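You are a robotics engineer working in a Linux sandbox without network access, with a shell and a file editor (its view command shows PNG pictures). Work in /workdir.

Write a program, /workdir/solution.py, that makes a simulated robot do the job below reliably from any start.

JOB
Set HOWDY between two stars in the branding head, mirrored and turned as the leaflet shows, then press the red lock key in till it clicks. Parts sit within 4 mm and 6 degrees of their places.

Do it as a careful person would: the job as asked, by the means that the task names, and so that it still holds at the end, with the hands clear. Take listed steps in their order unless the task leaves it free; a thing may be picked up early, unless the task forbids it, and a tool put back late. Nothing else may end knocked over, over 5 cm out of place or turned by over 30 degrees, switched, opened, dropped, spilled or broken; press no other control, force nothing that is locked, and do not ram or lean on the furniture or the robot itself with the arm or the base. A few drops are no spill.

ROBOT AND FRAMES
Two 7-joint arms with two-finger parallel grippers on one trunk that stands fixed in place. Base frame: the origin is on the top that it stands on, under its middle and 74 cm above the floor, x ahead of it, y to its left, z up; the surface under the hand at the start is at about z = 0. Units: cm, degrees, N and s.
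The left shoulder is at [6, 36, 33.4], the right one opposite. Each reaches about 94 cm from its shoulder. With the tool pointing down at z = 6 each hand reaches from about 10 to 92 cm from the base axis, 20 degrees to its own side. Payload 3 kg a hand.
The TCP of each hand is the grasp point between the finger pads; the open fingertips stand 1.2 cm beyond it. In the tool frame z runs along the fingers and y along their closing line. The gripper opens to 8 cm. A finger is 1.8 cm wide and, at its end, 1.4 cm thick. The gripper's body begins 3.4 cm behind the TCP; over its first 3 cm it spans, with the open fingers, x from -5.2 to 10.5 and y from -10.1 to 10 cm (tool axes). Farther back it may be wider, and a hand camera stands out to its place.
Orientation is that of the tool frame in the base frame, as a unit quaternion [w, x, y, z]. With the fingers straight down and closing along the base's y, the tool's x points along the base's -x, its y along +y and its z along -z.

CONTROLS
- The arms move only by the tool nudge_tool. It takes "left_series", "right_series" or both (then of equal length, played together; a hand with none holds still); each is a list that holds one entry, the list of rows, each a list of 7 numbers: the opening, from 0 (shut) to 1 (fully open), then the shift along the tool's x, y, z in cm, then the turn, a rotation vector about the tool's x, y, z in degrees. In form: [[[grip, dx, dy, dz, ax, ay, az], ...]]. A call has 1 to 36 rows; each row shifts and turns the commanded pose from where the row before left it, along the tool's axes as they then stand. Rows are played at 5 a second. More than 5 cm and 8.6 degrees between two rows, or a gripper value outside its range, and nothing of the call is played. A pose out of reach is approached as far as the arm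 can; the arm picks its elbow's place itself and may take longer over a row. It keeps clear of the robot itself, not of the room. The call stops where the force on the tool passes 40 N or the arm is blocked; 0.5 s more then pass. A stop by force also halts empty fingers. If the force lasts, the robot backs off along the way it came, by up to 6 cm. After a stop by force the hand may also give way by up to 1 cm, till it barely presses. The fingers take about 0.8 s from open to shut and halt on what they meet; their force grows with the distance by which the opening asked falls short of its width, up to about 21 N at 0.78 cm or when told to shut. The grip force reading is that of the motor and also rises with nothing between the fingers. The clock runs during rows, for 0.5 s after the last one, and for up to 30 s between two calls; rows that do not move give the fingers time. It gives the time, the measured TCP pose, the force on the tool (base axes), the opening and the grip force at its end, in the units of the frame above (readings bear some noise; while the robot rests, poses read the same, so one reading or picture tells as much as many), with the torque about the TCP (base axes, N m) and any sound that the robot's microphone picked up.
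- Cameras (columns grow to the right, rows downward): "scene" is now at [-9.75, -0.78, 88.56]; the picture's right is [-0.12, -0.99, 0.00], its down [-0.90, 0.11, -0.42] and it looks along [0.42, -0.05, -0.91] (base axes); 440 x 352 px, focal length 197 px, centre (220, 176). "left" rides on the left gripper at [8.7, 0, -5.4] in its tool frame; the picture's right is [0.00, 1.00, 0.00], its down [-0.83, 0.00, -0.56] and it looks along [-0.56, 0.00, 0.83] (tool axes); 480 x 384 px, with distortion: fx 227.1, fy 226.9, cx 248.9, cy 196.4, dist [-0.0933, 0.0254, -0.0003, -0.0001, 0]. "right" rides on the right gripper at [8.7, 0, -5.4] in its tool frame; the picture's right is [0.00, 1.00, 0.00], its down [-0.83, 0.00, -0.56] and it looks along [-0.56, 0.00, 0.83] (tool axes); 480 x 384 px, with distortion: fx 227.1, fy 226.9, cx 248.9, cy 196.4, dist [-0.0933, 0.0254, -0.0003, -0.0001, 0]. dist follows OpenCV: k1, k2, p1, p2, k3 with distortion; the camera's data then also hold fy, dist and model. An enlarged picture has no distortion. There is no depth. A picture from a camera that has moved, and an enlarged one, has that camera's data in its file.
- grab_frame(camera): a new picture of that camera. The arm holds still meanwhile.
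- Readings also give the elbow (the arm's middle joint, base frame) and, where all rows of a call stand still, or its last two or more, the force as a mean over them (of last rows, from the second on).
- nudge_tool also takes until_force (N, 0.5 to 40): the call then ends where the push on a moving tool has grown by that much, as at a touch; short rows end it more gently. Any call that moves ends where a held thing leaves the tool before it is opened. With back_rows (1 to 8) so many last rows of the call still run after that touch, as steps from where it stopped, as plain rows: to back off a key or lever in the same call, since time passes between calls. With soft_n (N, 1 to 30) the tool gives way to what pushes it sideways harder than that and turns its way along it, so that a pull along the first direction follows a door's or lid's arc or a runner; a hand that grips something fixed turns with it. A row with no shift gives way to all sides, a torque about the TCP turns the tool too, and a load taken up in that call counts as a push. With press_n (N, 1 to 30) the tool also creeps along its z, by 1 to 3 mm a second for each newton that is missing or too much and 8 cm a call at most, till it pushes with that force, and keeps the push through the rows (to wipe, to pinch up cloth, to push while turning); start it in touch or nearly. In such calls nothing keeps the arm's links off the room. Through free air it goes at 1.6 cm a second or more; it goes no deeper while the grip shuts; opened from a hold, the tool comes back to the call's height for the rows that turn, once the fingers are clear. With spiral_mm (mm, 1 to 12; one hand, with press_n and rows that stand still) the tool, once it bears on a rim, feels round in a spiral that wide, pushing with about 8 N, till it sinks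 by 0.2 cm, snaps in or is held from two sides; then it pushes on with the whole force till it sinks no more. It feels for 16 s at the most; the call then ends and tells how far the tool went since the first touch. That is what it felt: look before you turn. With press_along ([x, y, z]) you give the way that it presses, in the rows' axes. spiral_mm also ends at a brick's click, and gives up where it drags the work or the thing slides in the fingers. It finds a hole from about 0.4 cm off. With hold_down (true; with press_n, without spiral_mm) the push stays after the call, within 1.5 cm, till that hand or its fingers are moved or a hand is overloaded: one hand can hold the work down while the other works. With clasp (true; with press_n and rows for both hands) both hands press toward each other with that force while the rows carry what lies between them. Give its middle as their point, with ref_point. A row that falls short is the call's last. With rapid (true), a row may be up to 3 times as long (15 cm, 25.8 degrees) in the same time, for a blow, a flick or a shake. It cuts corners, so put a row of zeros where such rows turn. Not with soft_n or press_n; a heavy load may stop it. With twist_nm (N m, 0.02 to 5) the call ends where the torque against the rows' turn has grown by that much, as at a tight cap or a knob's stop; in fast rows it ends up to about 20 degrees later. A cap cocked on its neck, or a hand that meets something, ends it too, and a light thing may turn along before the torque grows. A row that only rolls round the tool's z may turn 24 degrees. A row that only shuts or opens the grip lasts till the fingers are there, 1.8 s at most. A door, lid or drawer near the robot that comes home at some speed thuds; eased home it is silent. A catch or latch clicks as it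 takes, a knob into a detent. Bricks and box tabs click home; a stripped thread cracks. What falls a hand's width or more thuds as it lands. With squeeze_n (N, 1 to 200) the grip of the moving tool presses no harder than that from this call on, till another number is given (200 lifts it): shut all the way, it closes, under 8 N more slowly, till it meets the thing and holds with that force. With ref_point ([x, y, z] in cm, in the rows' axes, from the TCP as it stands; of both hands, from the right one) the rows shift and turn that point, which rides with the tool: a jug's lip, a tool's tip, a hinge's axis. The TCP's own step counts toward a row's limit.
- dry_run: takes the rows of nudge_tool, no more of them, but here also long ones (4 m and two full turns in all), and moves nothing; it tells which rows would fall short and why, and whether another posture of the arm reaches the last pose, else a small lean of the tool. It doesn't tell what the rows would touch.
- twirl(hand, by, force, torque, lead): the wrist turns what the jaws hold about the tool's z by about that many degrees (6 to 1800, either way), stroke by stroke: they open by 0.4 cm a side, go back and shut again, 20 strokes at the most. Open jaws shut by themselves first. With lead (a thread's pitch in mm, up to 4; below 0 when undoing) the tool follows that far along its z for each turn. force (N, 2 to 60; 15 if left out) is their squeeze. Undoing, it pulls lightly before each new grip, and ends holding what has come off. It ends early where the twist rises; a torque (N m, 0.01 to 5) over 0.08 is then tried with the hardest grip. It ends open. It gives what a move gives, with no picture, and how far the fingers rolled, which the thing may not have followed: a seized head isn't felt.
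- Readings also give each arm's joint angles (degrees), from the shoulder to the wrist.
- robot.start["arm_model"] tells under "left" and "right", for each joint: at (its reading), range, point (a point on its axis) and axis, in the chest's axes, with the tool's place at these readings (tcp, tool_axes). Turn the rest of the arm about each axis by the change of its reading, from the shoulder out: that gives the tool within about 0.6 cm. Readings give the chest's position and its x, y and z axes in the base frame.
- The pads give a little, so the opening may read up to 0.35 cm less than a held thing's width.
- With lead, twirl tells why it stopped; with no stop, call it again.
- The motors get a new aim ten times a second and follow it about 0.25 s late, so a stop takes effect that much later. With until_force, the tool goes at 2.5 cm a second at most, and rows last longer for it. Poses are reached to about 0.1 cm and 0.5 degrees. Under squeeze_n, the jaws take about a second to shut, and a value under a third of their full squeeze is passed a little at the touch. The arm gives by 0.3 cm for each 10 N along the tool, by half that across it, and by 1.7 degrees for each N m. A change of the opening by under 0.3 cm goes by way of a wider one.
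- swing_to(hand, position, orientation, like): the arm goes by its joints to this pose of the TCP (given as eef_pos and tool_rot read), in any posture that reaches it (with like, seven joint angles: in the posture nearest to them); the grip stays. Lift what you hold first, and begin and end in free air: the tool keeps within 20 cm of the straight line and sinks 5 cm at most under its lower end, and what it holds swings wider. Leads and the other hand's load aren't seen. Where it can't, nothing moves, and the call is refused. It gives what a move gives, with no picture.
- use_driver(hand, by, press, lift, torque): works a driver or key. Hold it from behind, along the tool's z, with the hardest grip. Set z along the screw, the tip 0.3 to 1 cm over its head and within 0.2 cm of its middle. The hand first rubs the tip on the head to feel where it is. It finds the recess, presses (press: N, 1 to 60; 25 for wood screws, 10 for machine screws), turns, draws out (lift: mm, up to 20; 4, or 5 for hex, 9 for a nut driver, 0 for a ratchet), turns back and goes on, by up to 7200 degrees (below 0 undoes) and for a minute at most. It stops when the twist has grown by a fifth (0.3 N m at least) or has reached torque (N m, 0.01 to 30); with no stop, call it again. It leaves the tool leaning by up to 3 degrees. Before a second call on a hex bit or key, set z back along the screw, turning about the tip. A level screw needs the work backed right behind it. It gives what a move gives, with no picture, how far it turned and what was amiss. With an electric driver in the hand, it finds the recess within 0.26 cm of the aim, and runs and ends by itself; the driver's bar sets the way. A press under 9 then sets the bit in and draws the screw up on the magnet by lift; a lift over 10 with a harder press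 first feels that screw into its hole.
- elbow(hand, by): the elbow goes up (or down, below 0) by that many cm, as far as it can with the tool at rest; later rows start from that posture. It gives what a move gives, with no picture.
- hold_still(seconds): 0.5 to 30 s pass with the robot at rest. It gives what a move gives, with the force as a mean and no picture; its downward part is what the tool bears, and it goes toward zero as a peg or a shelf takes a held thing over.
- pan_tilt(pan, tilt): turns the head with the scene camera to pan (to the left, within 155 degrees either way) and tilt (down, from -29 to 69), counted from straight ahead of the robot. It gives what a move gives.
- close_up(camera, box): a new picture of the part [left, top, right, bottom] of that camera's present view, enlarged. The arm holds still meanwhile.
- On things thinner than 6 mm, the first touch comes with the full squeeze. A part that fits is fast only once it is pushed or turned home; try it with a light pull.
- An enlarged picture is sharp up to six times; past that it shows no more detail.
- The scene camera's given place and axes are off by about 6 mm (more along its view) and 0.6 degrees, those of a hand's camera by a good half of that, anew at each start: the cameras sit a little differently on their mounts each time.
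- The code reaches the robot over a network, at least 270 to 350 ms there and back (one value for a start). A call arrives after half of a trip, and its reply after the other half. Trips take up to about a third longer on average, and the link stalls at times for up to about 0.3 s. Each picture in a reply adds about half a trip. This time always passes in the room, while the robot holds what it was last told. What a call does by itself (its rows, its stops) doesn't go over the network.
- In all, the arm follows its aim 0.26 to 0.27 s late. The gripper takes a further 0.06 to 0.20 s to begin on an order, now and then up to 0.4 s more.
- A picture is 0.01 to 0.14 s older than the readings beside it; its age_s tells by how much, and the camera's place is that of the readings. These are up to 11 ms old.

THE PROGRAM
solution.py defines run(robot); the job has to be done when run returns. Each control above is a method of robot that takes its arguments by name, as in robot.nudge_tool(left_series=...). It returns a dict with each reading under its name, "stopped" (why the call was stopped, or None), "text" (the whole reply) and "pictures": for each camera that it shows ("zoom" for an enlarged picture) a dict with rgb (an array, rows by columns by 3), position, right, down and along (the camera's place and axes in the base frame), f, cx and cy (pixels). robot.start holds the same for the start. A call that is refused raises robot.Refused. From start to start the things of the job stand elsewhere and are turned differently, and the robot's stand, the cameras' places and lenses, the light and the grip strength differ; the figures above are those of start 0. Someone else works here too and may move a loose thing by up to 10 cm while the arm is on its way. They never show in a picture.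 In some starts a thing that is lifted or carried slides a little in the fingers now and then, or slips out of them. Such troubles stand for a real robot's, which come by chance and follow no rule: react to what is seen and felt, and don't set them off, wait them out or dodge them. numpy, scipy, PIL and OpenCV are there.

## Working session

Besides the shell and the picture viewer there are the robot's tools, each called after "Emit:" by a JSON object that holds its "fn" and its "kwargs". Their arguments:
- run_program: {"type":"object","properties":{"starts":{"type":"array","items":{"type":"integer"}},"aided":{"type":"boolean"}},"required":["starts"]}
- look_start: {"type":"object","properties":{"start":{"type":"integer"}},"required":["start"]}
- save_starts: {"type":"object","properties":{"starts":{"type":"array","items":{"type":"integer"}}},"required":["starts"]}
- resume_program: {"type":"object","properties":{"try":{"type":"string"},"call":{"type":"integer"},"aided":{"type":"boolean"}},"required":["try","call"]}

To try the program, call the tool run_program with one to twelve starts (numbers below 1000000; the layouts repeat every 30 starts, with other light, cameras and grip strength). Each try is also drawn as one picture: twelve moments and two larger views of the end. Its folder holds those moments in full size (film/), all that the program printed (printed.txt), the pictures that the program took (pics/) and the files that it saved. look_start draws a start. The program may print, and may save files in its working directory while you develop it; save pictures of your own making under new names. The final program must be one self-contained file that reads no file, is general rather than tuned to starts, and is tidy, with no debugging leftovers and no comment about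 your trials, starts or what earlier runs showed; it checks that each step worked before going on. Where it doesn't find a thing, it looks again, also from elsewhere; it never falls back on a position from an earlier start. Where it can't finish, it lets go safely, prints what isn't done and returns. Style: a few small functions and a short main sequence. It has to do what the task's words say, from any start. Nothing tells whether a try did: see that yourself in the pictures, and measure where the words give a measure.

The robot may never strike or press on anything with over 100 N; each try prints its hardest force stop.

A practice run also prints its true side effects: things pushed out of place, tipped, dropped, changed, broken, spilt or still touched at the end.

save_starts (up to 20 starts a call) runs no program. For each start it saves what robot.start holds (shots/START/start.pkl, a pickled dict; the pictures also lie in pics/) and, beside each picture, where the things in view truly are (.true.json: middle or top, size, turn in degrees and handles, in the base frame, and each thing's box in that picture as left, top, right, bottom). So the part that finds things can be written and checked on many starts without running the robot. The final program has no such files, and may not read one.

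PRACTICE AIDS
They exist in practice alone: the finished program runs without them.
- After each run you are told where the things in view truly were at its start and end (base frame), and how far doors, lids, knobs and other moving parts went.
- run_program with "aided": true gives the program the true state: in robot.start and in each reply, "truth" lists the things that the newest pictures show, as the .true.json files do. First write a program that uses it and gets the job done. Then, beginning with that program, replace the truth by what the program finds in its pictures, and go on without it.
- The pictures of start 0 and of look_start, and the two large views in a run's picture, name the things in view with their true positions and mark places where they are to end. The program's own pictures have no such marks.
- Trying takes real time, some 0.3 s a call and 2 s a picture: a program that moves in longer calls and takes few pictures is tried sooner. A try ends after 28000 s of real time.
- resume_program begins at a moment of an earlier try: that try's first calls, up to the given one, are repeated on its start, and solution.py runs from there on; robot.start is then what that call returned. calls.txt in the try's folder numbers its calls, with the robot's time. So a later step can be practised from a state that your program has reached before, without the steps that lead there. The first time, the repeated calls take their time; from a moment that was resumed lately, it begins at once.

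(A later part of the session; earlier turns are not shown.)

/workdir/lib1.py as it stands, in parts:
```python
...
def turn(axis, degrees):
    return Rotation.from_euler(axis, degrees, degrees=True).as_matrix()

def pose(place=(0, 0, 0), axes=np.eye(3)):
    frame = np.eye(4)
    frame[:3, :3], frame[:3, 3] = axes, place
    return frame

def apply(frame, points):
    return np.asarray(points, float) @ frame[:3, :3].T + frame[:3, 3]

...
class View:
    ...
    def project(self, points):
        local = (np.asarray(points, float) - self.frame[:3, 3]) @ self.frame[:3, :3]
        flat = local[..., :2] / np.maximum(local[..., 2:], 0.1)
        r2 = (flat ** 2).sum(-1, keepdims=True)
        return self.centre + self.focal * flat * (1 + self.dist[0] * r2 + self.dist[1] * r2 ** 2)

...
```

Emit:
{"fn": "run_program", "kwargs": {"starts": [78,79,80,81,83,85,87,88,89], "aided": true}}

```text
start 78: the program ran to its end; ended at 41 s after 24 calls; force stops 0; side effects: none; picture: runs/011_start78/film.png
truly, at the start (base frame, cm): branding head middle [39.7, -4.5, 1.4], turned -93.0 degrees; letter y type middle [45.8, -33.5, 1.2], turned -79.0 degrees; letter d type middle [49.5, 18.1, 2.0], turned -23.0 degrees; letter w type middle [34.6, -31.1, 2.0], turned 72.0 degrees; lock key middle [30.7, -27.3, 2.5], turned -136.0 degrees; howdy hat brand leaflet middle [63.4, -3.5, 13.3], turned -89.0 degrees; letter e type middle [45.5, 11.8, 2.0], turned -98.0 degrees; letter a type middle [47.0, 22.1, 2.0], turned -98.0 degrees; type board middle [42.7, 17.4, 0.4], turned -98.0 degrees; type board middle [33.7, -25.4, 0.4], turned -90.0 degrees
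truly, at the end (base frame, cm): branding head middle [39.7, -4.5, 1.4], turned -93.0 degrees; letter y type middle [45.8, -33.5, 1.2], turned -79.0 degrees; letter d type middle [49.5, 18.1, 2.0], turned -23.0 degrees; letter w type middle [34.6, -31.1, 2.0], turned 72.0 degrees; letter o type middle [40.5, 9.4, 2.0], turned 151.0 degrees; lock key middle [30.7, -27.3, 2.5], turned -136.0 degrees; sample hat pin middle [51.5, 65.5, 11.5], turned -90.0 degrees

start 79: the program ran to its end; ended at 40 s after 24 calls; force stops 0; side effects: none; picture: runs/011_start79/film.png
truly, at the start (base frame, cm): branding head middle [40.5, 9.9, 1.4], turned -85.0 degrees; letter w type middle [42.4, -29.7, 1.2], turned 124.0 degrees; howdy hat brand leaflet middle [65.6, 2.7, 13.3], turned -91.0 degrees; type board middle [26.4, 33.3, 0.4], turned -96.0 degrees; type board middle [28.1, -12.3, 0.4], turned -89.0 degrees
truly, at the end (base frame, cm): branding head middle [40.5, 9.9, 1.4], turned -85.0 degrees; letter w type middle [42.4, -29.7, 1.2], turned 124.0 degrees; bead board middle [34.0, 64.0, 0.8], turned -90.0 degrees; sample hat pin middle [51.5, 75.5, 11.5], turned -90.0 degrees
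left [41.2 -0.1 33.3] [40.8, 0.16, 33.84] [19.3, 4.5, 20.3, 110.9, 15.9, 86.6, 35.6] [ 39.   6.   0. 110.  17.  87.  35.] 18.9 None

start 80: the program ran to its end; ended at 42 s after 24 calls; force stops 0; side effects: none; picture: runs/011_start80/film.png
truly, at the start (base frame, cm): branding head middle [40.5, -6.1, 1.4], turned -89.0 degrees; star type middle [36.3, -37.6, 2.0], turned 76.0 degrees; letter y type middle [41.5, -30.7, 2.0], turned 116.0 degrees; letter w type middle [24.5, -27.7, 1.2], turned 11.0 degrees; howdy hat brand leaflet middle [63.5, -3.0, 13.3], turned -93.0 degrees; type board middle [37.8, -32.9, 0.4], turned -91.0 degrees
truly, at the end (base frame, cm): branding head middle [40.5, -6.1, 1.4], turned -89.0 degrees; star type middle [36.3, -37.6, 2.0], turned 76.0 degrees; letter y type middle [41.5, -30.7, 2.0], turned 116.0 degrees; letter d type middle [44.7, 7.1, 1.2], turned -116.0 degrees; letter w type middle [24.5, -27.7, 1.2], turned 11.0 degrees; sample hat pin middle [51.5, 60.5, 11.5], turned -90.0 degrees; bead board middle [34.0, 49.0, 0.8], turned -90.0 degrees

start 81: the program ran to its end; ended at 40 s after 24 calls; force stops 0; side effects: none; picture: runs/011_start81/film.png
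truly, at the start (base frame, cm): branding head middle [40.2, 10.4, 1.4], turned -88.0 degrees; star type middle [46.1, -4.0, 1.2], turned -139.0 degrees; letter y type middle [40.8, -11.2, 1.2], turned -132.0 degrees; letter w type middle [46.6, -26.1, 1.2], turned 79.0 degrees; howdy hat brand leaflet middle [64.9, 1.6, 13.3], turned -95.0 degrees; type board middle [34.0, 30.5, 0.4], turned -90.0 degrees
truly, at the end (base frame, cm): branding head middle [40.2, 10.4, 1.4], turned -88.0 degrees; star type middle [46.1, -4.0, 1.2], turned -139.0 degrees; letter y type middle [40.8, -11.2, 1.2], turned -132.0 degrees; letter w type middle [46.6, -26.1, 1.2], turned 79.0 degrees; bead board middle [34.0, 64.0, 0.8], turned -90.0 degrees; sample hat pin middle [51.5, 75.5, 11.5], turned -90.0 degrees

start 83: the program ran to its end; ended at 42 s after 24 calls; force stops 0; side effects: none; picture: runs/011_start83/film.png
truly, at the start (base frame, cm): branding head middle [28.4, -4.7, 1.4], turned 92.0 degrees; star type middle [32.9, -27.9, 2.0], turned 129.0 degrees; letter y type middle [45.7, -41.0, 2.0], turned -111.0 degrees; star type middle [45.7, -9.2, 1.2], turned 1.0 degrees; lock key middle [38.7, -30.4, 2.5], turned -54.0 degrees; howdy hat brand leaflet middle [61.5, -11.7, 13.3], turned -89.0 degrees; type board middle [39.6, -33.4, 0.4], turned -97.0 degrees; letter e type middle [41.4, 13.4, 2.0], turned -95.0 degrees; type board middle [38.3, 18.9, 0.4], turned -95.0 degrees; letter a type middle [42.4, 23.7, 2.0], turned -95.0 degrees
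truly, at the end (base frame, cm): branding head middle [28.4, -4.7, 1.4], turned 92.0 degrees; star type middle [32.9, -27.9, 2.0], turned 129.0 degrees; letter y type middle [45.7, -41.0, 2.0], turned -111.0 degrees; letter w type middle [21.4, -33.2, 1.2], turned -32.0 degrees; letter o type middle [21.4, -28.8, 1.2], turned -126.0 degrees; star type middle [45.7, -9.2, 1.2], turned 1.0 degrees; lock key middle [38.7, -30.4, 2.5], turned -54.0 degrees; sample hat pin middle [51.5, 60.5, 11.5], turned -90.0 degrees; bead board middle [34.0, 49.0, 0.8], turned -90.0 degrees

start 85: the program ran to its end; ended at 40 s after 24 calls; force stops 0; side effects: none; picture: runs/011_start85/film.png
truly, at the start (base frame, cm): branding head middle [39.6, -12.0, 1.4], turned -90.0 degrees; letter w type middle [46.4, -33.2, 1.2], turned -61.0 degrees; letter o type middle [43.3, -25.1, 1.2], turned -146.0 degrees; howdy hat brand leaflet middle [64.5, -16.8, 13.3], turned -90.0 degrees; type board middle [34.0, -34.5, 0.4], turned -90.0 degrees; type board middle [35.3, 14.5, 0.4], turned -106.0 degrees
truly, at the end (base frame, cm): branding head middle [39.6, -12.0, 1.4], turned -90.0 degrees; star type middle [22.4, -38.8, 1.2], turned -130.0 degrees; letter w type middle [46.4, -33.2, 1.2], turned -61.0 degrees; letter o type middle [43.3, -25.1, 1.2], turned -146.0 degrees; bead board middle [34.0, 44.0, 0.8], turned -90.0 degrees; bead board middle [34.0, 84.0, 0.8], turned -90.0 degrees
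left [33. 63. 38.] [33.03, 63.48, 37.5] [-9.0, -28.8, -30.0, 135.3, -16.2, 80.4, -10.5] [-43. -25.   0. 136.  -4.  79. -22.] 24.6 None
right [ 41.1 -24.   33.3] [41.01, -23.47, 33.44] [-4.6, -14.5, 19.0, 130.9, 10.6, 90.0, 10.1] [ 15. -13.   0. 131.   7.  90.  13.] 30.0 None

start 87: the program ran to its end; ended at 40 s after 24 calls; force stops 0; side effects: none; picture: runs/011_start87/film.png
truly, at the start (base frame, cm): branding head middle [39.6, 9.9, 1.4], turned -95.0 degrees; letter o type middle [51.4, -29.0, 1.2], turned 141.0 degrees; howdy hat brand leaflet middle [63.7, 15.6, 13.3], turned -86.0 degrees; type board middle [29.2, -11.5, 0.4], turned -99.0 degrees
truly, at the end (base frame, cm): branding head middle [39.6, 9.9, 1.4], turned -95.0 degrees; star type middle [43.0, -19.7, 1.2], turned -44.0 degrees; letter o type middle [51.4, -29.0, 1.2], turned 141.0 degrees; sample hat pin middle [51.5, 75.5, 11.5], turned -90.0 degrees
left [41.1 24.  33.3] [40.8, 24.49, 33.47] [6.2, -14.2, 7.8, 131.3, 8.0, 90.4, 11.6] [ 15. -13.   0. 131.   7.  90.  13.] 15.9 None

start 88: the program ran to its end; ended at 42 s after 24 calls; force stops 0; side effects: none; picture: runs/011_start88/film.png
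truly, at the start (base frame, cm): branding head middle [39.6, 3.0, 1.3], turned -90.0 degrees; letter w type middle [41.3, -30.2, 1.2], turned 162.0 degrees; lock key middle [37.9, -11.8, 1.7], turned -107.0 degrees; howdy hat brand leaflet middle [65.3, 9.5, 13.3], turned -87.0 degrees
truly, at the end (base frame, cm): branding head middle [39.6, 3.0, 1.3], turned -90.0 degrees; letter w type middle [41.3, -30.2, 1.2], turned 162.0 degrees; letter h type middle [43.3, 16.1, 1.2], turned 70.0 degrees; star type middle [28.4, 13.1, 1.1], turned 104.0 degrees; lock key middle [37.9, -11.8, 1.7], turned -107.0 degrees; bead board middle [34.0, 59.0, 0.8], turned -90.0 degrees; sample hat pin middle [51.5, 70.5, 11.5], turned -90.0 degrees

start 89: the program ran to its end; ended at 42 s after 24 calls; force stops 0; side effects: none; picture: runs/011_start89/film.png
truly, at the start (base frame, cm): branding head middle [40.5, -3.1, 1.4], turned -85.0 degrees; letter o type middle [39.9, -17.0, 1.2], turned 61.0 degrees; howdy hat brand leaflet middle [64.8, -4.8, 13.3], turned -93.0 degrees; type board middle [26.1, 21.1, 0.4], turned -95.0 degrees; type board middle [26.0, -26.4, 0.4], turned -105.0 degrees
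truly, at the end (base frame, cm): branding head middle [40.5, -3.1, 1.4], turned -85.0 degrees; letter o type middle [39.9, -17.0, 1.2], turned 61.0 degrees; lock key middle [23.2, -23.3, 2.5], turned 74.0 degrees; bead board middle [34.0, 54.0, 0.8], turned -90.0 degrees
```

```bash
cd /workdir; cat > layouts.py <<'E'
import pickle,glob,re,numpy as np
L={}
for f in sorted(glob.glob('runs/*/data.pkl')):
    s=int(re.search(r'start(\d+)',f).group(1))%30
    for t in pickle.load(open(f,'rb'))['things']:
        L.setdefault(s,{}).setdefault((t['name'],round(t['centre'][0]/1.5),round(t['centre'][1]/1.5)),t)
L={s:list(v.values()) for s,v in L.items()}
pickle.dump(L,open('layouts.pkl','wb'))
for s in sorted(L):
    o=[]
    for t in L[s]:
        n=t['name'].replace('letter ','').replace(' type','')
        if n in('star','h','o','w','d','y','lock key'):
            r=min(np.hypot(t['centre'][0]-6,abs(t['centre'][1])-36),99)
            o.append((n[:4],t['centre'][:2],round(r),t['tilt'],t['foot_top_z']))
    print(s,len(o),' '.join(f"{n}{c}r{r}"+(f" LY{z}" if tl else '') for n,c,r,tl,z in o if r<22 or tl or c[0]<17 or c[0]>50).replace(', ',','))
E
python3 layouts.py
```

```text
0 8 star[18.9,20.8]r20
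1 8 d[17.3,20.9]r19 o[34.0,-37.9]r28 LY[0.0,1.9] lock[22.4,-27.9]r18 w[26.2,-32.2]r21
2 8 w[15.8,-24.7]r15
3 8 d[21.8,42.3]r17 star[12.0,48.2]r14
4 8 w[39.3,-45.2]r35 LY[0.0,2.0] star[21.9,21.5]r22 LY[0.0,2.0] star[23.7,-33.2]r18
5 8 d[51.7,-10.1]r53 star[25.6,-36.5]r20
6 8 star[18.7,33.0]r13 h[20.3,21.9]r20 y[15.7,-21.2]r18
7 8 w[24.7,-32.9]r19 star[18.3,-18.4]r21 y[23.0,-26.8]r19
8 8 w[37.0,-21.7]r34 LY[0.0,2.4] o[31.1,-5.4]r40 LY[0.0,2.0] star[19.2,25.1]r17
9 8 d[10.0,6.8]r29 o[32.4,-18.4]r32 LY[0.0,1.9] star[19.3,-33.3]r14
10 8 h[16.8,24.2]r16 y[22.1,-27.4]r18 LY[0.0,2.0]
11 8 d[17.2,25.9]r15 w[21.5,-22.4]r21
12 8 star[14.3,-4.7]r32 y[15.6,-20.7]r18 h[25.0,45.3]r21 d[14.5,7.4]r30
13 8 lock[35.4,-5.0]r43 LY[0.0,2.0]
14 8 lock[29.6,-12.3]r33 LY[0.0,1.4] d[24.7,23.0]r23 LY[0.0,1.6] h[13.5,5.9]r31 star[18.8,-20.3]r20
15 8 d[43.8,29.2]r38 LY[0.0,2.0] h[50.3,25.5]r46 star[19.6,38.7]r14
16 8 star[15.2,43.9]r12 d[19.6,21.3]r20
17 8 w[38.1,-25.4]r34 LY[0.0,2.4] star[36.9,45.2]r32 LY[0.0,2.2] o[22.0,-23.0]r21
18 8 h[23.9,25.7]r21 star[15.6,5.6]r32
19 8 d[18.0,22.2]r18
20 8 w[24.5,-27.7]r20
21 8 h[20.3,23.9]r19 star[17.5,18.3]r21 lock[25.7,-2.3]r39 LY[0.0,2.0]
22 8 w[36.0,-12.2]r38 LY[0.0,2.0] star[51.0,25.7]r46 d[19.4,21.3]r20 h[13.4,24.7]r14 y[12.3,-20.2]r17
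23 8 d[33.8,30.0]r28 LY[0.0,1.6] h[29.4,25.5]r26 LY[0.0,1.8] w[21.4,-33.2]r16 o[21.4,-28.8]r17
24 8 w[36.6,-14.7]r37 LY[0.0,2.0]
25 8 d[27.0,5.5]r37 LY[0.0,1.6] star[16.5,-8.1]r30 star[22.4,-38.8]r17
26 8 d[49.9,36.0]r44 LY[0.0,1.6] h[13.5,24.5]r14
27 8 o[51.4,-29.0]r46 star[21.2,38.8]r15
28 8 star[28.4,13.1]r32 LY[0.0,2.2] star[15.9,-29.5]r12 LY[0.0,2.2] y[17.9,-22.2]r18
29 8 d[21.1,27.1]r18 w[19.0,-24.4]r17 lock[23.2,-23.3]r21
```

```bash
cd /workdir
cat > vis0.py <<'E'
import pickle,sys,numpy as np,cv2
from lib1 import *
def ortho(v,z,x0,x1,y0,y1,res):
    xs=np.arange(x1,x0,-1/res); ys=np.arange(y1,y0,-1/res)
    X,Y=np.meshgrid(xs,ys,indexing='ij'); u=v.project(np.dstack([X,Y,X*0+z])).astype('f4')
    return cv2.remap(v.rgb,u[...,0],u[...,1],cv2.INTER_LINEAR)
def mosaic(d,res=7):
    m=None
    for e in d['log']:
        if e['tag']=='tile':
            v=View(e['pic']);o=ortho(v,1,4,60,-62,62,res)
            w=cv2.distanceTransform((o.sum(2)>0).astype('u1'),cv2.DIST_L2,3)
            if m is None:m,W=o,w
            else:m=np.where((w>W)[...,None],o,m);W=np.maximum(w,W)
    return m
if __name__=='__main__':
    ms=[mosaic(pickle.load(open(f,'rb'))) for f in sys.argv[1:]]
    cv2.imwrite('pics/a.png',np.vstack([np.hstack(ms[i:i+2]) for i in range(0,len(ms),2)])[...,::-1])
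E
python3 vis0.py runs/*start{33,69,76,88,66,83}/data.pkl
```

```text
(no output)
```

View /workdir/pics/a.png

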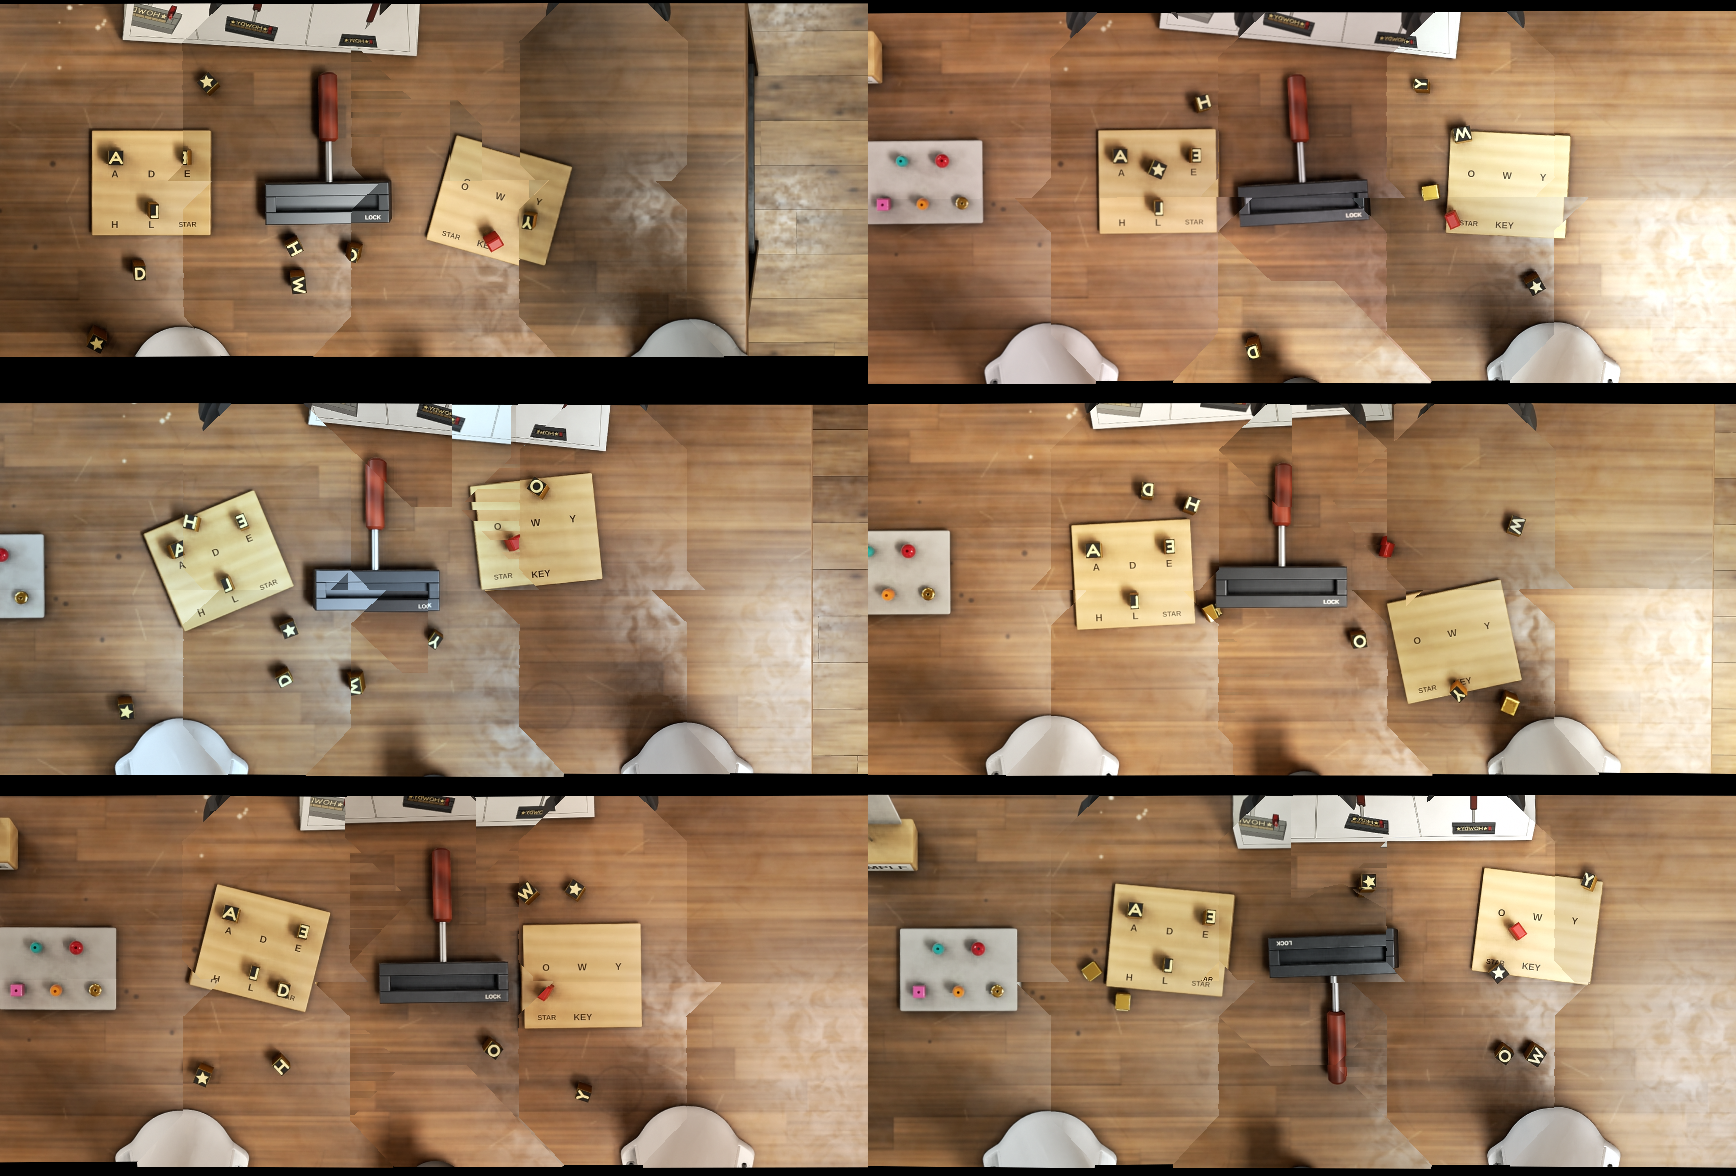

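```bash
cd /workdir; cat > cal0.py <<'E'
import pickle,glob,numpy as np,cv2
from lib1 import *
from scipy.optimize import least_squares
np.set_printoptions(precision=3,suppress=True,linewidth=150)
def flat(v,F,w,h,res):
    X,Y=np.meshgrid((np.arange(int(w*res))+.5)/res-w/2,h/2-(np.arange(int(h*res))+.5)/res)
    u=(v.project(apply(F,np.dstack([X,Y,X*0])))).astype('f4')-OFF
    return cv2.remap(v.rgb,u[...,0],u[...,1],cv2.INTER_LINEAR)
OFF=np.float32(0.5)
def M6(p): return pose(p[:3],Rotation.from_rotvec(p[3:6],degrees=True).as_matrix())
def calib(d,h,verbose=True):
    E=[e for e in d['log'] if e['hand']==h and e['tag'][0]=='lock']
    head=E[0]['tag'][1]; R=turn('z',head['yaw']); c=np.array(head['centre'])+R@[6.6,-9.5,0]; c[2]=2.2
    p=np.r_[np.zeros(6),c]
    for it in range(3):
        F=pose(p[6:9],R); V=[View(e['pic'],M6(p)) for e in E]
        I=[cv2.cvtColor(flat(v,F,5,3,50),cv2.COLOR_RGB2GRAY).astype('f4') for v in V]
        if it==0:
            y,x=np.nonzero(I[0][20:-20,20:-20]>0.8*np.percentile(I[0],99.5)); 
            r=cv2.GaussianBlur(np.abs(cv2.Laplacian(cv2.GaussianBlur(I[0],(0,0),2),cv2.CV_32F)),(0,0),sigmaX=35,sigmaY=10); y,x=np.unravel_index(r.argmax(),r.shape)
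            p[6:9]=apply(F,[x/50-2.5,1.5-y/50,0]); continue
        T=I[0][75-20:75+20,125-60:125+60]; obs=[];use=[]
        for k,(v,im) in enumerate(zip(V,I)):
            m=cv2.matchTemplate(im,T,cv2.TM_CCOEFF_NORMED); y,x=np.unravel_index(m.argmax(),m.shape)
            if m.max()<0.7: continue
            W=np.array([[1,0,x],[0,1,y]],'f4'); _,W=cv2.findTransformECC(T,im,W,cv2.MOTION_TRANSLATION,(3,50,1e-5),None,3)
            obs.append(v.project(apply(F,[(W[0,2]-65)/50,-(W[1,2]-55)/50,0]))); use.append(E[k])
        def res(p):
            o=[]
            for e,u in zip(use,obs):
                v=View(e['pic'],M6(p)); o.append((v.project(p[6:9])-u)*np.linalg.norm(v.frame[:3,3]-p[6:9])/v.focal[0])
            return np.r_[np.ravel(o),p[:3]*0.01/0.3,p[3:6]*0.01/0.35]
        s=least_squares(res,p); p=s.x
    if verbose: print(h,len(use),'mount',p[:6],'pt',R.T@(p[6:9]-np.r_[head['centre'][:2],0]),'rms %.4f'%np.sqrt((s.fun[:-6]**2).mean()),'sd',0.01*np.sqrt(np.diag(np.linalg.inv(s.jac.T@s.jac)))[:6])
    return p
if __name__=='__main__':
    C={}
    for f in sorted(glob.glob('runs/00[89]*/data.pkl')):
        d=pickle.load(open(f,'rb')); print(f)
        for h in('left','right'):
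            try: C[f,h]=M6(calib(d,h))
            except Exception as e: print('fail',e)
    pickle.dump(C,open('cal0.pkl','wb'))
E
python3 cal0.py
```

```text
runs/008_start14/data.pkl
left 7 mount [-0.254 -0.208 -0.415 -0.368  0.3   -0.038] pt [ 6.746 -9.635  2.594] rms 0.0083 sd [0.064 0.108 0.047 0.254 0.15  0.056]
right 7 mount [-0.088  0.1    0.143 -0.218  0.241 -0.079] pt [ 6.832 -9.667  2.573] rms 0.0116 sd [0.063 0.11  0.045 0.263 0.15  0.055]
runs/009_start32/data.pkl
left 1 mount [ 0. -0.  0.  0.  0.  0.] pt [ 8.08 -8.66  2.2 ] rms 0.0000 sd [0.3  0.3  0.3  0.35 0.35 0.35]
right 7 mount [-0.086  0.121  1.11   0.242 -0.082 -0.006] pt [ 6.886 -9.631  2.625] rms 0.0080 sd [0.059 0.104 0.045 0.261 0.146 0.054]
runs/009_start33/data.pkl
left 7 mount [ 0.043  0.023  0.432 -0.176 -0.299 -0.195] pt [ 6.783 -9.533  2.597] rms 0.0146 sd [0.061 0.107 0.047 0.257 0.146 0.055]
right 7 mount [ 0.088 -0.221 -0.319  0.337  0.416  0.196] pt [ 6.732 -9.633  2.588] rms 0.0095 sd [0.064 0.109 0.048 0.256 0.148 0.054]
runs/009_start34/data.pkl
left 7 mount [-0.068  0.239  0.018 -0.271  0.142 -0.154] pt [ 6.739 -9.44   2.611] rms 0.0053 sd [0.061 0.106 0.044 0.253 0.144 0.055]
right 7 mount [-0.093 -0.297 -0.7    0.223  0.105  0.162] pt [ 6.768 -9.553  2.6  ] rms 0.0051 sd [0.062 0.105 0.048 0.243 0.142 0.054]
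runs/009_start35/data.pkl
left 7 mount [0.246 0.126 0.35  0.076 0.227 0.247] pt [ 6.986 -9.653  2.6  ] rms 0.0039 sd [0.061 0.108 0.044 0.262 0.146 0.054]
right 7 mount [-0.384  0.017 -0.343 -0.087 -0.063 -0.292] pt [ 6.898 -9.555  2.57 ] rms 0.0047 sd [0.062 0.106 0.045 0.25  0.145 0.055]
runs/009_start37/data.pkl
left 7 mount [-0.234  0.027 -0.185  0.211 -0.234 -0.149] pt [ 6.783 -9.638  2.599] rms 0.0095 sd [0.062 0.108 0.046 0.255 0.146 0.055]
right 7 mount [ 0.395 -0.154  0.047  0.007  0.039  0.424] pt [ 6.846 -9.518  2.598] rms 0.0073 sd [0.062 0.106 0.048 0.253 0.146 0.056]
runs/009_start45/data.pkl
left 7 mount [-0.067 -0.106 -0.446 -0.2    0.122 -0.147] pt [ 6.899 -9.67   2.589] rms 0.0081 sd [0.065 0.109 0.048 0.254 0.15  0.055]
right 7 mount [-0.084  0.416 -0.153 -0.182  0.092 -0.241] pt [ 6.794 -9.6    2.579] rms 0.0087 sd [0.064 0.111 0.044 0.262 0.151 0.055]
runs/009_start47/data.pkl
left 7 mount [-0.13   0.353  0.568  0.144 -0.012  0.249] pt [ 6.796 -9.646  2.595] rms 0.0068 sd [0.061 0.108 0.044 0.263 0.149 0.055]
right 7 mount [ 0.151  0.118  0.422  0.648 -0.004  0.011] pt [ 6.839 -9.567  2.612] rms 0.0091 sd [0.06  0.105 0.046 0.255 0.144 0.054]
runs/009_start52/data.pkl
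left 7 mount [ 0.224 -0.146 -0.647 -0.149 -0.022  0.004] pt [ 6.784 -9.482  2.601] rms 0.0087 sd [0.068 0.116 0.05  0.267 0.157 0.055]
right 7 mount [ 0.17  -0.12   0.09   0.121  0.118  0.087] pt [ 6.67  -9.521  2.569] rms 0.0101 sd [0.135 0.134 0.253 0.314 0.314 0.32 ]
runs/009_start54/data.pkl
left 7 mount [ 0.042  0.054 -0.38   0.098  0.571 -0.179] pt [ 6.653 -9.742  2.597] rms 0.0053 sd [0.064 0.109 0.045 0.257 0.149 0.055]
right 7 mount [-0.49   0.069  0.15  -0.228 -0.235  0.039] pt [ 6.732 -9.703  2.579] rms 0.0110 sd [0.061 0.107 0.046 0.256 0.146 0.054]
runs/009_start56/data.pkl
left 7 mount [-0.281  0.015 -0.232  0.292  0.29   0.049] pt [ 6.674 -9.623  2.63 ] rms 0.0113 sd [0.061 0.105 0.045 0.248 0.143 0.055]
right 7 mount [-0.017 -0.11   0.331 -0.204  0.162 -0.073] pt [ 6.769 -9.654  2.58 ] rms 0.0068 sd [0.061 0.106 0.047 0.257 0.145 0.055]
```

```bash
cd /workdir
cat > gl0.py <<'E'
from cal0 import *
C=pickle.load(open('cal0.pkl','rb'))
G={}
for f in sorted(glob.glob('runs/00[89]*/data.pkl')):
    d=pickle.load(open(f,'rb'))
    for e in d['log']:
        if e['tag'][0]=='top' and e['tag'][1]['tilt']==0 and (f,e['hand']) in C and not('32' in f and e['hand']=='left'):
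            t=e['tag'][1]; v=View(e['pic'],C[f,e['hand']]); P=np.r_[t['centre'][:2],t['foot_top_z'][1]]
            dd=v.frame[:3,3]-P
            if np.hypot(*dd[:2])>1.2: continue
            G.setdefault(t['name'],[]).append(flat(v,pose(P,turn('z',t['yaw'])),3,3,120).astype('f4'))
out=[];A={}
for n,L in sorted(G.items()):
    ref=L[0].mean(2); acc=[];Ws=[]
    for im in L:
        W=np.eye(2,3,dtype='f4')
        try:
            m=np.zeros((360,360),'u1');m[50:310,60:300]=1
            _,W=cv2.findTransformECC(ref,im.mean(2),W,cv2.MOTION_EUCLIDEAN,(3,100,1e-6),m,9)
        except: continue
        Ws.append(W); acc.append(cv2.warpAffine(im,W,(360,360),flags=cv2.WARP_INVERSE_MAP+1,borderMode=1))
    a=cv2.warpAffine(np.mean(acc,0),np.median(Ws,0),(360,360),borderMode=1); A[n]=a.copy(); print(n,len(acc))
    a=a.astype('u1')
    for k in np.arange(-1,1.1,.5):
        p=int(180+k*120); a[p,::4]=(0,255,255); a[::4,p]=(0,255,255)
    out.append(a)
pickle.dump(A,open('glyph_avg.pkl','wb'))
while len(out)%5: out.append(out[0]*0)
cv2.imwrite('pics/a.png',np.vstack([np.hstack(out[i:i+5]) for i in range(0,len(out),5)])[...,::-1])
E
python3 gl0.py
```

```text
letter a type 4
letter d type 7
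letter e type 2
letter h type 7
letter l type 5
letter o type 8
letter w type 6
letter y type 9
lock key 6
star type 15
```

View /workdir/pics/a.png

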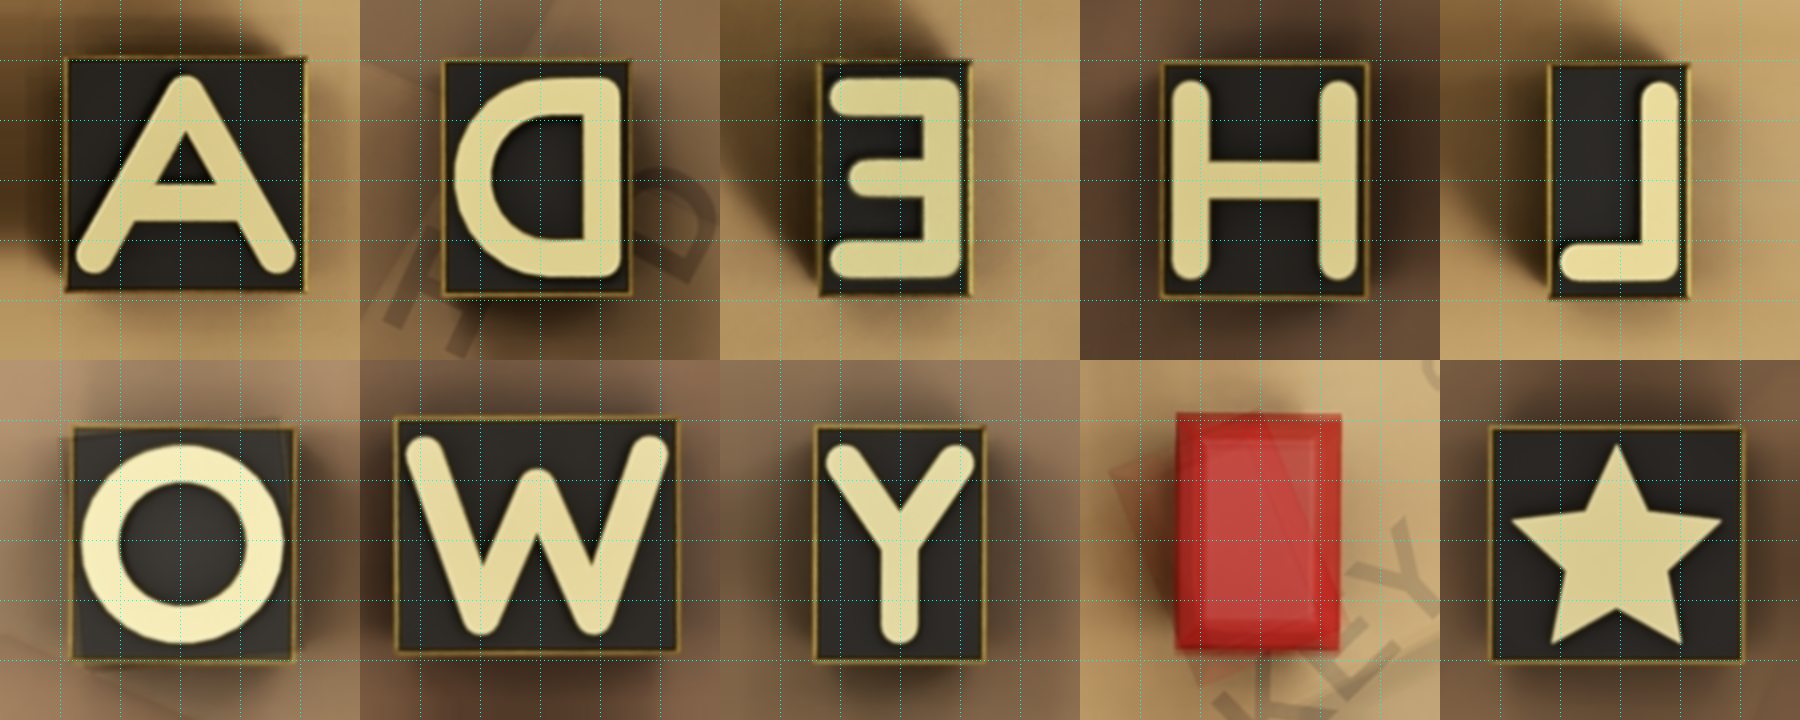

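```bash
cd /workdir; cat > gl1.py <<'E'
from cal0 import *
from scipy.ndimage import map_coordinates
A=pickle.load(open('glyph_avg.pkl','rb'))
def seg_dist(P,lines):
    d=np.full(P.shape[:-1],9.)
    for L in lines:
        L=np.array(L,float)
        for a,b in zip(L[:-1],L[1:]):
            t=np.clip((P-a)@(b-a)/((b-a)@(b-a)),0,1); d=np.minimum(d,np.linalg.norm(P-a-t[...,None]*(b-a),axis=-1))
    return d
arc=lambda cx,rx,ry,a0,a1:[(cx+rx*np.cos(t),ry*np.sin(t)) for t in np.radians(np.linspace(a0,a1,25))]
S={'a':(lambda p:[[(-p[0],-p[1]),(0,p[1]),(p[0],-p[1])],[(-p[0]*(p[1]-p[2])/2/p[1],p[2]),(p[0]*(p[1]-p[2])/2/p[1],p[2])]],[.76,.67,-.22]),
'd':(lambda p:[[(p[0],-p[1]),(p[0],p[1])]+arc(p[2],p[0]+p[2],p[1],90,270)+[(p[0],-p[1])]],[.53,.67,.13]),
'e':(lambda p:[[(-p[0],p[1]),(p[0],p[1]),(p[0],-p[1]),(-p[0],-p[1])],[(p[0],0),(p[2],0)]],[.39,.67,-.23]),
'h':(lambda p:[[(-p[0],p[1]),(-p[0],-p[1])],[(p[0],p[1]),(p[0],-p[1])],[(p[0],p[2]),(-p[0],p[2])]],[.61,.67,0]),
'l':(lambda p:[[(p[0],p[1]),(p[0],-p[1]),(-p[0],-p[1])]],[.34,.67]),
'o':(lambda p:[arc(0,p[0],p[1],0,180),arc(0,p[0],p[1],180,360)],[.69,.67]),
'w':(lambda p:[[(-p[0],p[1]),(-p[2],-p[1]),(0,p[3]),(p[2],-p[1]),(p[0],p[1])]],[.94,.67,.47,.4]),
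'y':(lambda p:[[(-p[0],p[1]),(0,p[2]),(p[0],p[1])],[(0,p[2]),(0,-p[1])]],[.46,.67,0])}
for n,a in A.items():
    if n=='lock key':continue
    g=a[...,1]; cs,_=cv2.findContours(((g>125)&(a[...,2]>85)).astype('u1'),cv2.RETR_LIST,1)
    big=cv2.resize(g,None,fx=4,fy=4,interpolation=cv2.INTER_CUBIC)
    cs,_=cv2.findContours((big>125).astype('u1'),cv2.RETR_LIST,1)
    pts=[(c[:,0]+.5)/480*[1,-1]+[-1.5,1.5] for c in cs]
    pts=np.vstack([p for p in pts if len(p)>200 and np.abs(p[:,1]).max()<.93 and np.ptp(p,axis=0).min()>.2])[::5]
    k=n.split()[1] if n!='star type' else 'star'
    def loc(q,P): return (P-q[:2])@turn('z',q[2])[:2,:2]
    if k=='star':
        f=lambda p:[[((p[0] if i%2==0 else p[1])*np.sin(i*np.pi/5),p[2]+(p[0] if i%2==0 else p[1])*np.cos(i*np.pi/5)) for i in range(11)]]
        s=least_squares(lambda q:np.r_[seg_dist(loc(q,pts),f(np.r_[q[3:5],-.087])),q[5]],[0,0,0,.92,.44,0])
    else:
        f,p0=S[k]; s=least_squares(lambda q:seg_dist(loc(q,pts),f(q[4:]))-q[3],[0,0,0,.155]+p0,loss='soft_l1',f_scale=.01)
    q=s.x; F=lambda P:(P@turn('z',q[2])[:2,:2].T+q[:2])
    e=[]
    for ax in(0,1):
        for sg in(1,-1):
            r=np.arange(.55,1.4,.004); o=np.linspace(.87,.92,5) if ax==0 else np.linspace(-.4,.4,9)
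            P=np.dstack(np.meshgrid(r*sg,o)); P=P if ax==0 else P[...,::-1]; W=F(P)
            pr=map_coordinates(a[...,0],[(1.5-W[...,1])*120-.5,(W[...,0]+1.5)*120-.5],order=1).mean(0)
            if ax==1: pr[r<.9]=pr[r>=.9][0]
            i=np.argmax(pr>(pr[:8].mean()+25)); e.append(r[i]*sg)
    print(k,q,'rms %.4f'%s.fun.std(),'black face x %.3f %.3f y %.3f %.3f'%tuple(e),'w %.3f h %.3f'%(e[0]-e[1],e[2]-e[3]))
E
python3 gl1.py
cat > tri.py <<'E'
from cal0 import *
import json
def V(n): 
    j=json.load(open(f'runs/005_start0/pics/{n}.json')); j['rgb']=cv2.imread(f'runs/005_start0/pics/{n}.png')[...,::-1]; return View(j)
C=pickle.load(open('cal0.pkl','rb'))
out=[];out2=[]
for f in ['runs/009_start34/data.pkl','runs/009_start35/data.pkl']:
    d=pickle.load(open(f,'rb'))
    for e in d['log']:
        if e['tag'][0]=='head' and e['hand']=='left':
            t=e['tag'][1]; v=View(e['pic'],C[f,e['hand']]); R=turn('z',t['yaw']); c=np.array(t['centre'])+R@[0,-7.6,0]; c[2]=2.6
            a=flat(v,pose(c,R),20,7,45); a=(255*(a/255)**.6).astype('u1'); print(R.T@(v.frame[:3,3]-c))
            out.append(a)
cv2.imwrite('pics/a.png',np.vstack([np.hstack(out[:2]),np.hstack(out[2:4])])[...,::-1])
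E
python3 tri.py
```

```text
a [  0.741   0.914 -15.071   0.154   1.006   1.859  -1.226] rms 0.0925 black face x 0.550 -0.550 y 0.550 -1.070 w 1.100 h 1.620
d [-0.022  0.021  0.163  0.152  0.539  0.674  0.115] rms 0.0017 black face x 0.758 -0.758 y 0.958 -0.954 w 1.516 h 1.912
e [ 0.13   0.017  0.527  0.148  0.565  0.673 -0.406] rms 0.0525 black face x 0.550 -0.758 y 0.962 -0.966 w 1.308 h 1.928
h [ 0.038 -0.002 -0.134  0.152  0.614  0.673 -0.   ] rms 0.0010 black face x 0.822 -0.826 y 0.950 -0.954 w 1.648 h 1.904
l [-0.006 -0.013  0.017  0.154  0.339  0.674] rms 0.0012 black face x 0.570 -0.574 y 0.962 -0.966 w 1.144 h 1.928
o [ 0.02  -0.035  0.961  0.156  0.687  0.672] rms 0.0017 black face x 0.934 -0.886 y 0.958 -0.958 w 1.820 h 1.916
w [-0.023  0.037  0.161  0.154  0.938  0.672  0.47   0.402] rms 0.0010 black face x 1.154 -1.150 y 0.954 -0.954 w 2.304 h 1.908
y [-0.001 -0.035 -0.163  0.153  0.463  0.673 -0.001] rms 0.0010 black face x 0.678 -0.678 y 0.954 -0.958 w 1.356 h 1.912
star [-0.028 -0.034 -0.064  0.928  0.446  0.   ] rms 0.0008 black face x 1.030 -1.026 y 0.950 -0.962 w 2.056 h 1.912
[ 6.556 -1.779 23.633]
[ 6.814 -1.817 23.823]
[ 6.928 -2.069 23.43 ]
[ 6.894 -2.012 23.311]
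```

View /workdir/pics/a.png

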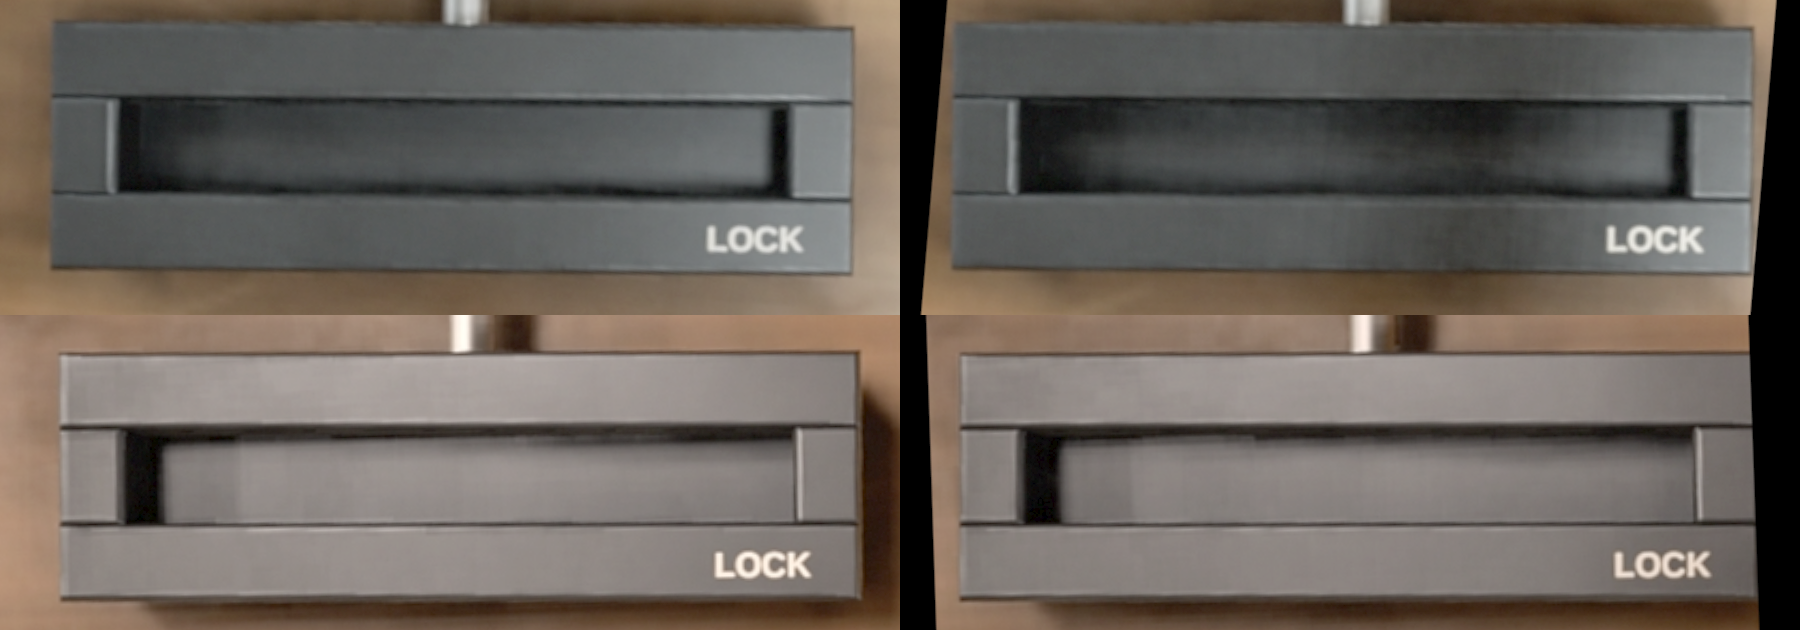

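```bash
cd /workdir
cat > vis1.py <<'E'
from cal0 import *
import sys
out=[]
for f in sorted(glob.glob('runs/00[89]*/data.pkl')):
    d=pickle.load(open(f,'rb')); seen={}
    for e in d['log']:
        if e['tag'][0] in('top','obl') and e['tag'][1]['tilt']:
            k=(tuple(e['tag'][1]['centre']),e['tag'][0]); seen[k]=seen.get(k,0)+1
            if seen[k]>1+(k[1]=='obl'): continue
            a=cv2.resize(e['pic']['rgb'][32:-32,80:-80],(150,150),interpolation=cv2.INTER_AREA); l=np.log(a.astype('f4')+8)
            y=l[...,1]-l[...,2]; r=l[...,0]-l[...,1]
            m=np.dstack([np.clip((r-np.median(r))*255,0,255),np.clip((y-np.median(y))*255,0,255),y*0]).astype('u1')
            out.append(np.vstack([a,m]))
out=out[:36]
while len(out)%12: out.append(out[0]*0)
cv2.imwrite('pics/a.png',np.vstack([np.hstack(out[i:i+12]) for i in range(0,len(out),12)])[...,::-1])
E
python3 vis1.py
```

```text
(no output)
```

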